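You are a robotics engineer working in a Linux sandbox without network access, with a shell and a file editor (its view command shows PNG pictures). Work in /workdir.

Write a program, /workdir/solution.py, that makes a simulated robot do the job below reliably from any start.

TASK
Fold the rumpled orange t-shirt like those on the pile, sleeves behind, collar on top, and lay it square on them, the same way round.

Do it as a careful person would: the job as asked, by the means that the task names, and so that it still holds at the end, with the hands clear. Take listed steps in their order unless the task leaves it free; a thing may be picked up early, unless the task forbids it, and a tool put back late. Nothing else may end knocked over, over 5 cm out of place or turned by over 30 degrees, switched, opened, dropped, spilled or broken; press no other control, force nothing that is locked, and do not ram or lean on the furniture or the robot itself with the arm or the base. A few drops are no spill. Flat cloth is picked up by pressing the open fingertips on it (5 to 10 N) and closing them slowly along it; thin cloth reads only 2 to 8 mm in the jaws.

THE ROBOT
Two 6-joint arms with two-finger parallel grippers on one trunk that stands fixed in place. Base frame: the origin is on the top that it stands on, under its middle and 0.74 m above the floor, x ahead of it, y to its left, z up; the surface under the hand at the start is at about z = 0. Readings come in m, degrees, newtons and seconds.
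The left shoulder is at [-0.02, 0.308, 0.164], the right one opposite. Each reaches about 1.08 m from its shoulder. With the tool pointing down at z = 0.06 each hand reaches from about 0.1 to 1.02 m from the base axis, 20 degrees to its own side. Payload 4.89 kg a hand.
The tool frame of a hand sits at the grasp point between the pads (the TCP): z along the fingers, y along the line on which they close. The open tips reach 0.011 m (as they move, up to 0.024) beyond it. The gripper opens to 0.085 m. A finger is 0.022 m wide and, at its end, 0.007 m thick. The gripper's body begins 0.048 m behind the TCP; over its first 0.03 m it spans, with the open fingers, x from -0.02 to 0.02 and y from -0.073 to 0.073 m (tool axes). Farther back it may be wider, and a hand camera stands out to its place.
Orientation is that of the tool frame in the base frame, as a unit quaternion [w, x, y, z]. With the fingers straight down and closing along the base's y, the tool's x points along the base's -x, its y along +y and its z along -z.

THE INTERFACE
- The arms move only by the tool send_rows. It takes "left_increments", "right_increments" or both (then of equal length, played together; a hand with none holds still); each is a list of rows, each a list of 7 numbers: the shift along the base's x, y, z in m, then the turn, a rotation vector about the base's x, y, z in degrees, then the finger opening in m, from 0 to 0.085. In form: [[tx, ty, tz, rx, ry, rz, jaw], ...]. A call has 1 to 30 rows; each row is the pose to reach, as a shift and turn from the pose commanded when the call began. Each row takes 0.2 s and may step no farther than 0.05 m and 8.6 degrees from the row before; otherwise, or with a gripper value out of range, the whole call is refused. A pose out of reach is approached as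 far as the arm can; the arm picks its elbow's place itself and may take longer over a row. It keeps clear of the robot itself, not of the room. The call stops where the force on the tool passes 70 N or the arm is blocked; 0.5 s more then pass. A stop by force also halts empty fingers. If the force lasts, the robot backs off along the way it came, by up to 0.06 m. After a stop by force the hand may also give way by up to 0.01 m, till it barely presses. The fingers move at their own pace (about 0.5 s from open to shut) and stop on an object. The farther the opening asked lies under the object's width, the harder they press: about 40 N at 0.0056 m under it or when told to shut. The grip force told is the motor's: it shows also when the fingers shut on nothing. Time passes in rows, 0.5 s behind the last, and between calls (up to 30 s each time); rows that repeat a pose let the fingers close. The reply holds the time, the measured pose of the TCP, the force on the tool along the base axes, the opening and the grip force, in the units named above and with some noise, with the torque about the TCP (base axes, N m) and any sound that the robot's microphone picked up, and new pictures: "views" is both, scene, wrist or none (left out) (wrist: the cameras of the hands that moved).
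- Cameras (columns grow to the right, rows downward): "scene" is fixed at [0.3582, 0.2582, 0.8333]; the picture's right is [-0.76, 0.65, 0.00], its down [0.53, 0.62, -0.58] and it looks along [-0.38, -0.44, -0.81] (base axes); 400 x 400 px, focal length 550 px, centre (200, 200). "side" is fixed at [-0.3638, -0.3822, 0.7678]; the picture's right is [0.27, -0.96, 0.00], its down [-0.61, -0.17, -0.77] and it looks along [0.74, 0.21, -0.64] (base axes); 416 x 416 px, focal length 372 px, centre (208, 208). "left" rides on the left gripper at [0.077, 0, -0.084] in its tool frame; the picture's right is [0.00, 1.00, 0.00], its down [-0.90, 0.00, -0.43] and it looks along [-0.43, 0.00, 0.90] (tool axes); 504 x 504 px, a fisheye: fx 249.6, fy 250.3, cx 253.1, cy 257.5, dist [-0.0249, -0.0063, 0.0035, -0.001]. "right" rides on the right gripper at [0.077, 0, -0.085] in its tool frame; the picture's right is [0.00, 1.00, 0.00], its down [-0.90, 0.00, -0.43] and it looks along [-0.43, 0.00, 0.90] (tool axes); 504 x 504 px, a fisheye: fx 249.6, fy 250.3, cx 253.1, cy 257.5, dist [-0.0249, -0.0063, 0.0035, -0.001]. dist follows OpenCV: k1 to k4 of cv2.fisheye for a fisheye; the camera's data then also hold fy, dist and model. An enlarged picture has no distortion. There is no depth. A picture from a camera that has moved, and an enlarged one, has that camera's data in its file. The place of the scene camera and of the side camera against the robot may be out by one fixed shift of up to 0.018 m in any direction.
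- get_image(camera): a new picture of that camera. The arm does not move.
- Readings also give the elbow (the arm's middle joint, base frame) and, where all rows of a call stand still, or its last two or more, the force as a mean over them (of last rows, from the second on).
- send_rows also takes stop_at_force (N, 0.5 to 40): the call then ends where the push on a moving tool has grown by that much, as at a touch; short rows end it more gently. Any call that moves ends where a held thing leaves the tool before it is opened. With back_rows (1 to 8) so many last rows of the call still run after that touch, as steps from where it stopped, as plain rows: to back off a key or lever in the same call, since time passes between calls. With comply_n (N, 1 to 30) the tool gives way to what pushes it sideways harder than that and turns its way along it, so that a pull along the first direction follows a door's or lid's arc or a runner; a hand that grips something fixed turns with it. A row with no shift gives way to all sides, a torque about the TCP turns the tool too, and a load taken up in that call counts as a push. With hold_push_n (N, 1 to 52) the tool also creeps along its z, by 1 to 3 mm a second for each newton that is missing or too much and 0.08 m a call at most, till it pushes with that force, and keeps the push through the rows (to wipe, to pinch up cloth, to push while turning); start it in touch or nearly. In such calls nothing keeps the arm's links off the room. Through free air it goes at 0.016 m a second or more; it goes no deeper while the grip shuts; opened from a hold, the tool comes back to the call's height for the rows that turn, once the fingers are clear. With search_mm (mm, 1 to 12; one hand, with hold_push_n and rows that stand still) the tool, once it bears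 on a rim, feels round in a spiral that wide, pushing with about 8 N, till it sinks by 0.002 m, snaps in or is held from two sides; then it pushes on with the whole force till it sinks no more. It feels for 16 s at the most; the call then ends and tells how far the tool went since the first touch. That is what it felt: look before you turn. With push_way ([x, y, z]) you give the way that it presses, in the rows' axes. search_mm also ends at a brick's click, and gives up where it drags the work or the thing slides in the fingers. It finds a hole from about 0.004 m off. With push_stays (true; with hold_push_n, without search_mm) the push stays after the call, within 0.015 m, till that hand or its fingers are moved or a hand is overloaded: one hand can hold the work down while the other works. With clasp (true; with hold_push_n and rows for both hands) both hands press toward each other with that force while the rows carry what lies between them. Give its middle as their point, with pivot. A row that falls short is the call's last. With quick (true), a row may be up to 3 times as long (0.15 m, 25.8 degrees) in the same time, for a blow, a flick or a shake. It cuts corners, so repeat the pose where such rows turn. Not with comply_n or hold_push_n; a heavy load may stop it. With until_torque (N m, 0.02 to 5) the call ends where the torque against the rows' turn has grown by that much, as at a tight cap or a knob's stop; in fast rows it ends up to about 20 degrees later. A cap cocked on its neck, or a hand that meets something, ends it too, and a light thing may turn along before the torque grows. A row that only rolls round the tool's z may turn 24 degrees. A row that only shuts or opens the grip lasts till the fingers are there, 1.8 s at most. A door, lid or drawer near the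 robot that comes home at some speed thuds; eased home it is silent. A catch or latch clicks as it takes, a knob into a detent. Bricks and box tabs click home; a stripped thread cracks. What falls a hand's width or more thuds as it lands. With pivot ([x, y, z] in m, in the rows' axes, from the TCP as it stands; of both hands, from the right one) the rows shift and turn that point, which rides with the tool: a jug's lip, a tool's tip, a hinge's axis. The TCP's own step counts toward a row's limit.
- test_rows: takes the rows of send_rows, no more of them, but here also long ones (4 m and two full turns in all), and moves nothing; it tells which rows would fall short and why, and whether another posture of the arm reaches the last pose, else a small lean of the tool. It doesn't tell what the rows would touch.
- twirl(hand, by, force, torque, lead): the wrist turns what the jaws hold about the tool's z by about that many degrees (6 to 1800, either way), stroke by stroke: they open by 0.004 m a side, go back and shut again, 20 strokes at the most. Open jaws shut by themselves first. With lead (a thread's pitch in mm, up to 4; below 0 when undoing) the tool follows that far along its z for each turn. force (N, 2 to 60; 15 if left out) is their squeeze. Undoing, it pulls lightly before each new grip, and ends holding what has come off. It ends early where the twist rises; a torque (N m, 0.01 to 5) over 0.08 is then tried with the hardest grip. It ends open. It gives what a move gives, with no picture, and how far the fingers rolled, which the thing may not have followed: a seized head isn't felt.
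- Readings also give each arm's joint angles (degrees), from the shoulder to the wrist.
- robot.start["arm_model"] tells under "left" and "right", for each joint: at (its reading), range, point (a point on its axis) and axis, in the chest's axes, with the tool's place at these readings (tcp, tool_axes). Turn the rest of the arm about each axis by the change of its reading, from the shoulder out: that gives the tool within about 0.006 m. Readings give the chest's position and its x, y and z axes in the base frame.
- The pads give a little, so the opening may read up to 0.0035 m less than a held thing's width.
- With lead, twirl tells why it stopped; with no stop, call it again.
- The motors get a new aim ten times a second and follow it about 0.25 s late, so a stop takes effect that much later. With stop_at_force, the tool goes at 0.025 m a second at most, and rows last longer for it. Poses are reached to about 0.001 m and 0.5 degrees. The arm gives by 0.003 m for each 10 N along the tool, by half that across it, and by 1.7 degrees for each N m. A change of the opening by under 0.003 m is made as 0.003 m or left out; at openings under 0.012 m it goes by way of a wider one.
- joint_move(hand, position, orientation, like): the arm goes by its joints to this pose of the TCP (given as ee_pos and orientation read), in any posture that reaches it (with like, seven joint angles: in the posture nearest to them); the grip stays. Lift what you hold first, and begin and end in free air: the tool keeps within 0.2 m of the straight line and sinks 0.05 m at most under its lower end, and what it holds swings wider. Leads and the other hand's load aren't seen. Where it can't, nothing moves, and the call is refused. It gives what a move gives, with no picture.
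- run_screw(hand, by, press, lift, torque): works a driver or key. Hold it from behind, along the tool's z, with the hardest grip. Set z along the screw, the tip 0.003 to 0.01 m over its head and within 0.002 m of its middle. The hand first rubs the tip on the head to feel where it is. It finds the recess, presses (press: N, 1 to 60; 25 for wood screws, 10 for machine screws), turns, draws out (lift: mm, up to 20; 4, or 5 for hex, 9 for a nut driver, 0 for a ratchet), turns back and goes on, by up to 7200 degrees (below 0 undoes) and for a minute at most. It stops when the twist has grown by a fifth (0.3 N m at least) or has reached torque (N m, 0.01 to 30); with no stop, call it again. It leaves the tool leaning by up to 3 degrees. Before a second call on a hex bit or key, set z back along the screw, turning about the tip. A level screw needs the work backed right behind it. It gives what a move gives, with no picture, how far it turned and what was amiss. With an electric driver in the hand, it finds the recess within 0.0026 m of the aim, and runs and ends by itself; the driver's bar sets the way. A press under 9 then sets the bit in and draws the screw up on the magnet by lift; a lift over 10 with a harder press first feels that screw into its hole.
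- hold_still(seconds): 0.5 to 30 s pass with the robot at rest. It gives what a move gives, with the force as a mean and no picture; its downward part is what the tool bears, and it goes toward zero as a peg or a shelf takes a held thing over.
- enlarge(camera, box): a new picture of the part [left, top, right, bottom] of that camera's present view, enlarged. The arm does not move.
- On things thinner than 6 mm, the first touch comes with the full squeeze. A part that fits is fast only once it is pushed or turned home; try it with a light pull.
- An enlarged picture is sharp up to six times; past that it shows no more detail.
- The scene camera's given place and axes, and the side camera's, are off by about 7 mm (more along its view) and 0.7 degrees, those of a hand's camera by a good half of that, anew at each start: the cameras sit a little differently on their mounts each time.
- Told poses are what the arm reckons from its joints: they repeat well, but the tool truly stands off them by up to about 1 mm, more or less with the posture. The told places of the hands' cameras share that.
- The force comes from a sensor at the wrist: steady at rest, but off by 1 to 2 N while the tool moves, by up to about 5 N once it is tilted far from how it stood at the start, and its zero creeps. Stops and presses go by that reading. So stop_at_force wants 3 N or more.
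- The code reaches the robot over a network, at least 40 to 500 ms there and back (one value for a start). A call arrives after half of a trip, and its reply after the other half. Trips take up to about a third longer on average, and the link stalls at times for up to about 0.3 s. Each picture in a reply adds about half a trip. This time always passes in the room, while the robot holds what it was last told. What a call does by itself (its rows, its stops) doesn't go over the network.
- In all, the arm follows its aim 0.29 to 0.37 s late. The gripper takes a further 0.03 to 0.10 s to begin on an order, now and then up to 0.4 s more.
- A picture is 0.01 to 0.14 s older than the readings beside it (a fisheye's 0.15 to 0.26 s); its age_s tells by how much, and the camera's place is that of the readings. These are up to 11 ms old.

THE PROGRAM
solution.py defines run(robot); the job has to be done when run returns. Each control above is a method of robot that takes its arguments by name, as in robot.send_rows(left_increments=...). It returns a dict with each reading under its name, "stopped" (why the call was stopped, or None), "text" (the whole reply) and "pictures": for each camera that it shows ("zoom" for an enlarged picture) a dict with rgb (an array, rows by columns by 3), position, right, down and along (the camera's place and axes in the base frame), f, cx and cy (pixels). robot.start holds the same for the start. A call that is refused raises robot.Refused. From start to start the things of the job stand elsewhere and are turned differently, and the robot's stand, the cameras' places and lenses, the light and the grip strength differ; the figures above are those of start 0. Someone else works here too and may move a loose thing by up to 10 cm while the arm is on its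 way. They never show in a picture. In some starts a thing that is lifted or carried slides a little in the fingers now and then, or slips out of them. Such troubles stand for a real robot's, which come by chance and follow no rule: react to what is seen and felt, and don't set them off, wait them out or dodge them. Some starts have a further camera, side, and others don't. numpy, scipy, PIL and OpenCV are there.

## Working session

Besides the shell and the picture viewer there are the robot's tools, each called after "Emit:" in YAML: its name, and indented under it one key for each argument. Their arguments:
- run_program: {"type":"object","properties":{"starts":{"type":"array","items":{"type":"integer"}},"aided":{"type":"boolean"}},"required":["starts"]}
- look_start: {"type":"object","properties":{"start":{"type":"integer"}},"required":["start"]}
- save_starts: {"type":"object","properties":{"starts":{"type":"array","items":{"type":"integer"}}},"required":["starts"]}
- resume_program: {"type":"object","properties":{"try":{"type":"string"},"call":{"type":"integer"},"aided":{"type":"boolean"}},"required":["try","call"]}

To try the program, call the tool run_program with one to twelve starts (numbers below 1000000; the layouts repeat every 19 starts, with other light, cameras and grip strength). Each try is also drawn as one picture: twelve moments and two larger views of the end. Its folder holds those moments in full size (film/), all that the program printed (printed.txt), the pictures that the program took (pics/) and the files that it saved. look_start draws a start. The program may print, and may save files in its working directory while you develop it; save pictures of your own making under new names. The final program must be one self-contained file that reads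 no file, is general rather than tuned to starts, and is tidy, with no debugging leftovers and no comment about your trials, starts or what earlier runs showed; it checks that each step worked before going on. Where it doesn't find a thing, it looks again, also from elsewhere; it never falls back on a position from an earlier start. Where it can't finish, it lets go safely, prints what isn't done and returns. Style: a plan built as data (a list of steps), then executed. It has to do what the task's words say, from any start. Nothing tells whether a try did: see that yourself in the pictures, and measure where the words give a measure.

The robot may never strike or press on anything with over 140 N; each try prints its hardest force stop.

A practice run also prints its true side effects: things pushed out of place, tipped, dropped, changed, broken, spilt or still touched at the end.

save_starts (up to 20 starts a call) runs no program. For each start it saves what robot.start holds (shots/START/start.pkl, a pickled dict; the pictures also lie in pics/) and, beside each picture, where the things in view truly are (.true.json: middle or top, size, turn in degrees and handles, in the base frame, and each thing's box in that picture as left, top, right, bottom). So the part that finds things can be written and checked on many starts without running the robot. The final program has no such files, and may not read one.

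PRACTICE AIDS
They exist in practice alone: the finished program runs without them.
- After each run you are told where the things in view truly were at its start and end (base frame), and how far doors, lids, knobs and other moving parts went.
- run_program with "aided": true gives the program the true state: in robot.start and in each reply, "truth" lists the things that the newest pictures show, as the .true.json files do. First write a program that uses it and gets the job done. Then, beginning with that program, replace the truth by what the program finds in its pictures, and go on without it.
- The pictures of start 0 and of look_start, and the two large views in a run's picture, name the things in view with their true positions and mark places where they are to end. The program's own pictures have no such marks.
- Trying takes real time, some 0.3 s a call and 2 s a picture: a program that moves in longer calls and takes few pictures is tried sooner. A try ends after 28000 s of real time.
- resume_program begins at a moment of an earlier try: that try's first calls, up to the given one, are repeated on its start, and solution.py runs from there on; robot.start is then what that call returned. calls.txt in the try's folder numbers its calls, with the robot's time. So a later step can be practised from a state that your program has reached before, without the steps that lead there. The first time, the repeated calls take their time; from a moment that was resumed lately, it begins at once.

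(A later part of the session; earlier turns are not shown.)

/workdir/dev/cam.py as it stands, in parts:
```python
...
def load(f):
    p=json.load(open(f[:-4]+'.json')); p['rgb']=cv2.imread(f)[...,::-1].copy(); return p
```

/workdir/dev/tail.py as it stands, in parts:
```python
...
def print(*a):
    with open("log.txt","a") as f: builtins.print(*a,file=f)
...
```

View /workdir/v/a.png

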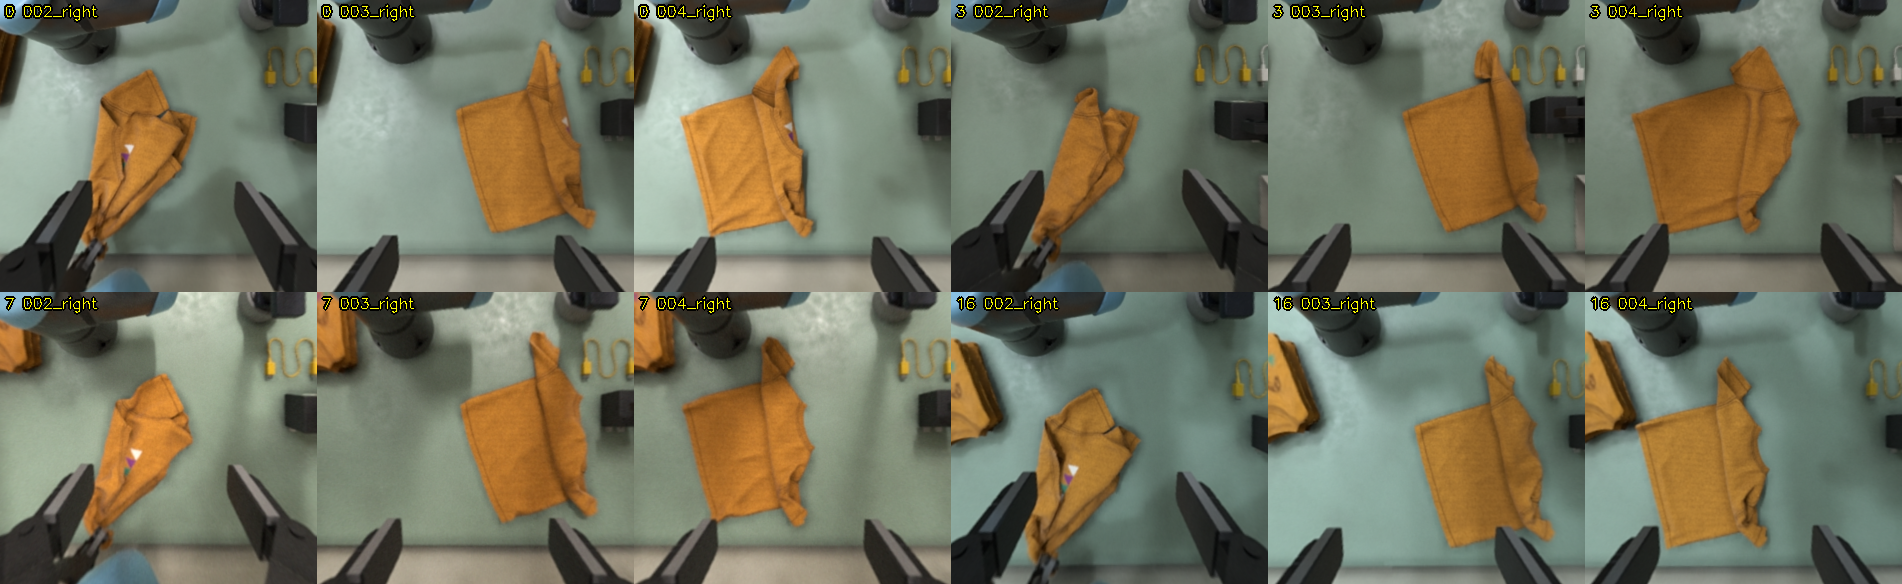

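View /workdir/start0/pics/000_scene.png

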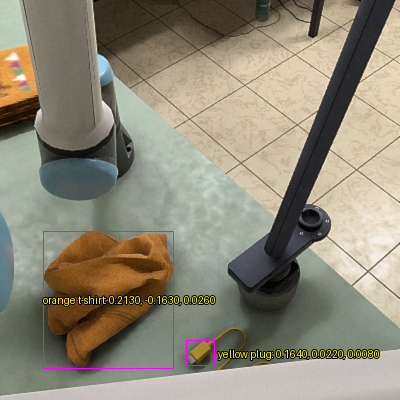

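View /workdir/start0/pics/000_side.png

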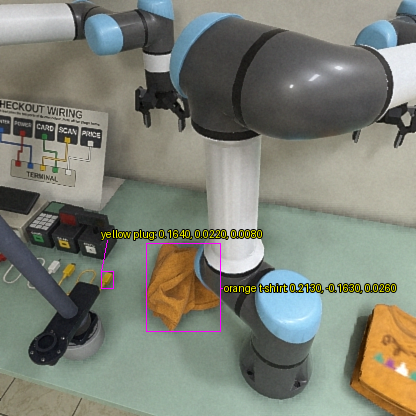

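```bash
cd /workdir; for d in runs/009_*; do echo == $d; grep -A4 'pinch variant' $d/log.txt | cut -c1-190; done | grep -v '^--' | head -80; python3 - <<'E'
import json,glob
for n in range(19):
    T={}
    for f in glob.glob(f'shots/{n}/**/*.true.json',recursive=True):
        for t in json.load(open(f))['things']: T[t['name']]=t
    p=[t for k,t in T.items() if 'folded' in k]
    print(n,[ (t['centre'],t['yaw']) for t in p][-1:], T['orange t-shirt']['centre'],[ (k,t['centre'][:2]) for k,t in T.items() if 'plug' in k][:1])
E
```

```text
== runs/009_start0
pinch variant 0
    {'left': (-14, [0.0, -0.0])}
#4 t=6.5 real=27 cpu=0.1 n=9 L [0.29, -0.109, 0.031] F[-0.2, 0.1, 0.3] w0.0404 g0.1 
#5 t=9.4 real=67 cpu=0.0 n=4 L [0.29, -0.11, 0.027] F[1.2, -0.6, 6.9] w0.0067 g21.8 
#6 t=15.8 real=144 cpu=0.0 n=28 L [0.523, -0.379, 0.069] F[1.6, -0.4, -1.5] w0.0065 g20.0 
pinch variant 1
    {'right': (21, [-30.0, -12.0])}
#9 t=22.2 real=46 cpu=0.1 n=10 R [0.16, -0.267, 0.028] F[-0.1, 0.4, -0.1] w0.04 g0.0 
#10 t=23.3 real=24 cpu=0.0 n=2 R [0.159, -0.266, 0.027] F[-0.5, 0.2, 3.8] w0.04 g0.6 
#11 t=24.2 real=17 cpu=0.0 n=1 R [0.16, -0.267, 0.028] F[0.3, 0.2, 4.3] w0.0029 g39.5 
pinch variant 2
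    {'right': (85, [-1.0, -8.0]), 'left': (-49, [5.0, -6.0])}
#18 t=42.6 real=7 cpu=0.4 n=15 L [0.51, -0.191, 0.031] F[1.3, -0.4, -0.2] w0.04 g0.0 R [0.256, -0.272, 0.031] F[0.0, 0.1, 0.5] w0.0396 g0.1 
#19 t=43.7 real=10 cpu=0.0 n=2 L [0.51, -0.191, 0.026] F[0.3, 0.1, 0.0] w0.04 g0.1 R [0.257, -0.272, 0.028] F[-0.1, 0.4, -0.1] w0.0396 g0.0 
#20 t=50.5 real=53 cpu=0.0 n=3 L [0.509, -0.191, 0.03] F[-0.6, -0.6, -1.2] w0.004 g14.4 R [0.257, -0.272, 0.031] F[1.6, 1.2, -0.7] w0.0036 g15.1 
== runs/009_start16
pinch variant 2
    {'left': (-23, [0.0, -0.0])}
#4 t=7.2 real=26 cpu=0.1 n=7 L [0.325, -0.094, 0.031] F[-0.2, 0.1, 0.6] w0.0403 g0.0 
#5 t=8.7 real=32 cpu=0.0 n=2 L [0.325, -0.094, 0.028] F[-0.1, -0.2, 1.4] w0.0403 g0.1 
#6 t=10.8 real=46 cpu=0.0 n=3 L [0.324, -0.093, 0.03] F[-0.4, -0.6, 0.5] w0.007 g18.0 
pinch variant 0
    {'right': (5, [-16.0, -1.0])}
#11 t=26.3 real=53 cpu=0.1 n=8 R [0.218, -0.277, 0.03] F[-0.5, 0.0, 0.1] w0.04 g0.1 
#12 t=28.3 real=41 cpu=0.0 n=4 R [0.219, -0.277, 0.027] F[-0.1, -1.5, 6.0] w0.0029 g26.8 
#13 t=31.5 real=63 cpu=0.1 n=10 L [0.588, -0.268, 0.379] F[-0.3, -0.4, -1.9] w0.0067 g17.6 R [0.223, -0.373, 0.378] F[-0.6, 0.7, -1.0] w0.0029 g26.9 
pinch variant 1
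    {'right': (-72, [0.0, -0.0]), 'left': (-49, [5.0, -6.0])}
#19 t=48.2 real=7 cpu=0.3 n=13 L [0.566, -0.169, 0.03] F[-0.1, -0.3, 0.2] w0.04 g0.1 R [0.313, -0.252, 0.03] F[-0.7, -0.3, -0.3] w0.04 g0.0 
#20 t=49.6 real=10 cpu=0.0 n=2 L [0.566, -0.169, 0.026] F[0.3, -0.6, 0.9] w0.04 g0.6 R [0.313, -0.252, 0.027] F[-0.3, -0.1, 0.0] w0.04 g0.1 
#21 t=51.4 real=15 cpu=0.0 n=1 L [0.566, -0.169, 0.028] F[-1.6, -1.4, 2.9] w0.0038 g22.3 R [0.313, -0.252, 0.028] F[0.9, 0.2, 0.2] w0.0032 g26.9 
== runs/009_start3
pinch variant 1
    {'left': (5, [0.0, 0.0])}
#4 t=6.8 real=27 cpu=0.1 n=10 L [0.176, -0.091, 0.031] F[0.2, -0.1, 1.5] w0.04 g0.1 
#5 t=8.1 real=27 cpu=0.0 n=2 L [0.176, -0.091, 0.029] F[-0.5, -0.2, 1.2] w0.04 g0.4 
#6 t=9.1 real=23 cpu=0.0 n=1 L [0.176, -0.091, 0.03] F[-0.4, -0.5, 1.1] w0.0059 g44.8 
pinch variant 2
    {'right': (21, [-15.0, -6.0])}
#10 t=21.5 real=39 cpu=0.1 n=9 R [0.215, -0.316, 0.03] F[0.6, -0.2, -0.4] w0.0405 g0.1 
#11 t=22.7 real=15 cpu=0.0 n=2 R [0.215, -0.316, 0.027] F[0.8, 0.0, -0.3] w0.0405 g0.1 
#12 t=28.9 real=110 cpu=0.0 n=3 R [0.214, -0.316, 0.031] F[1.2, 0.2, -1.0] w0.0041 g13.6 
pinch variant 0
    {'right': (88, [-0.0, -8.0]), 'left': (-46, [5.0, -6.0])}
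#19 t=48.2 real=10 cpu=0.4 n=15 L [0.515, -0.187, 0.03] F[-0.3, -1.2, 0.6] w0.0405 g0.0 R [0.264, -0.282, 0.03] F[0.6, -0.2, 0.4] w0.04 g0.1 
#20 t=54.6 real=51 cpu=0.0 n=4 L [0.514, -0.187, 0.027] F[-1.4, -1.6, 4.1] w0.0043 g15.0 R [0.265, -0.282, 0.027] F[3.4, 1.5, 5.2] w0.0041 g16.6 
#21 t=56.8 real=20 cpu=0.0 n=7 L [0.514, -0.422, 0.03] F[-2.5, -1.3, 0.3] w0.0041 g15.2 R [0.261, -0.496, 0.032] F[2.5, 0.2, -0.6] w0.0041 g15.5 
== runs/009_start7
pinch variant 0
    {'left': (-18, [0.0, -0.0])}
#4 t=6.6 real=30 cpu=0.1 n=9 L [0.297, -0.132, 0.031] F[-0.4, -0.1, 1.3] w0.0399 g0.1 
#5 t=9.7 real=67 cpu=0.0 n=4 L [0.297, -0.133, 0.028] F[0.1, -1.1, 5.1] w0.0068 g22.9 
#6 t=16.3 real=134 cpu=0.1 n=29 L [0.524, -0.379, 0.069] F[0.6, 0.0, -0.1] w0.0065 g22.1 
pinch variant 1
    {'right': (21, [-15.0, -6.0])}
#9 t=22.3 real=33 cpu=0.2 n=8 R [0.182, -0.236, 0.03] F[0.0, -0.6, -0.4] w0.0408 g0.0 
#10 t=23.5 real=22 cpu=0.0 n=2 R [0.183, -0.236, 0.027] F[-0.1, -0.4, 0.4] w0.0408 g0.0 
#11 t=25.1 real=33 cpu=0.0 n=1 R [0.183, -0.236, 0.028] F[0.3, -0.5, 1.3] w0.0027 g39.7 
pinch variant 2
    {'right': (109, [3.0, -8.0]), 'left': (-47, [5.0, -6.0])}
#18 t=44.8 real=7 cpu=0.4 n=18 L [0.513, -0.173, 0.031] F[-0.1, -0.2, 0.5] w0.0396 g0.0 R [0.262, -0.263, 0.03] F[0.1, -0.1, 0.8] w0.0399 g0.1 
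#19 t=45.9 real=8 cpu=0.0 n=2 L [0.513, -0.173, 0.027] F[-0.3, -0.2, 1.0] w0.0396 g0.1 R [0.262, -0.263, 0.028] F[0.1, -0.4, 0.6] w0.0399 g0.1 
#20 t=47.7 real=16 cpu=0.0 n=3 L [0.514, -0.173, 0.031] F[-0.9, -0.5, 0.2] w0.0041 g14.7 R [0.262, -0.262, 0.032] F[0.8, 0.1, 0.3] w0.0041 g14.2 
0 [] [0.213, -0.163, 0.026] [('yellow plug', [0.164, 0.022])]
1 [([0.158, -0.615, 0.01], -80.0)] [0.15, -0.148, 0.026] [('yellow plug', [0.164, 0.13])]
2 [] [0.255, -0.074, 0.026] [('yellow plug', [0.214, 0.18])]
3 [([0.17, -0.738, 0.052], -104.0)] [0.122, -0.167, 0.026] [('yellow plug', [0.164, 0.08])]
4 [([0.122, -0.682, 0.031], -87.0)] [0.215, -0.12, 0.026] [('yellow plug', [0.164, 0.13])]
5 [([0.102, -0.649, 0.01], -106.0)] [0.124, -0.205, 0.026] [('yellow plug', [0.164, 0.13])]
6 [([0.133, -0.657, 0.031], -82.0)] [0.264, -0.112, 0.026] [('yellow plug', [0.214, 0.18])]
7 [([0.067, -0.619, 0.01], -90.0)] [0.217, -0.18, 0.026] [('yellow plug', [0.164, 0.13])]
8 [] [0.249, -0.133, 0.026] [('yellow plug', [0.214, 0.18])]
9 [] [0.103, -0.155, 0.026] [('yellow plug', [0.164, 0.08])]
10 [] [0.171, -0.208, 0.026] []
11 [] [0.182, -0.215, 0.026] [('yellow plug', [0.164, 0.13])]
12 [] [0.181, -0.136, 0.026] [('yellow plug', [0.164, 0.13])]
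13 [([0.163, -0.636, 0.01], -100.0)] [0.267, -0.086, 0.026] [('yellow plug', [0.214, 0.18])]
14 [([0.15, -0.632, 0.01], -87.0)] [0.109, -0.175, 0.026] [('yellow plug', [0.164, 0.13])]
15 [([0.197, -0.644, 0.01], -70.0)] [0.164, -0.159, 0.026] []
16 [([0.23, -0.596, 0.01], -73.0)] [0.241, -0.134, 0.026] [('yellow plug', [0.214, 0.18])]
17 [([0.162, -0.644, 0.01], -93.0)] [0.263, -0.092, 0.026] []
18 [([0.14, -0.684, 0.01], -83.0)] [0.093, -0.188, 0.026] []
```

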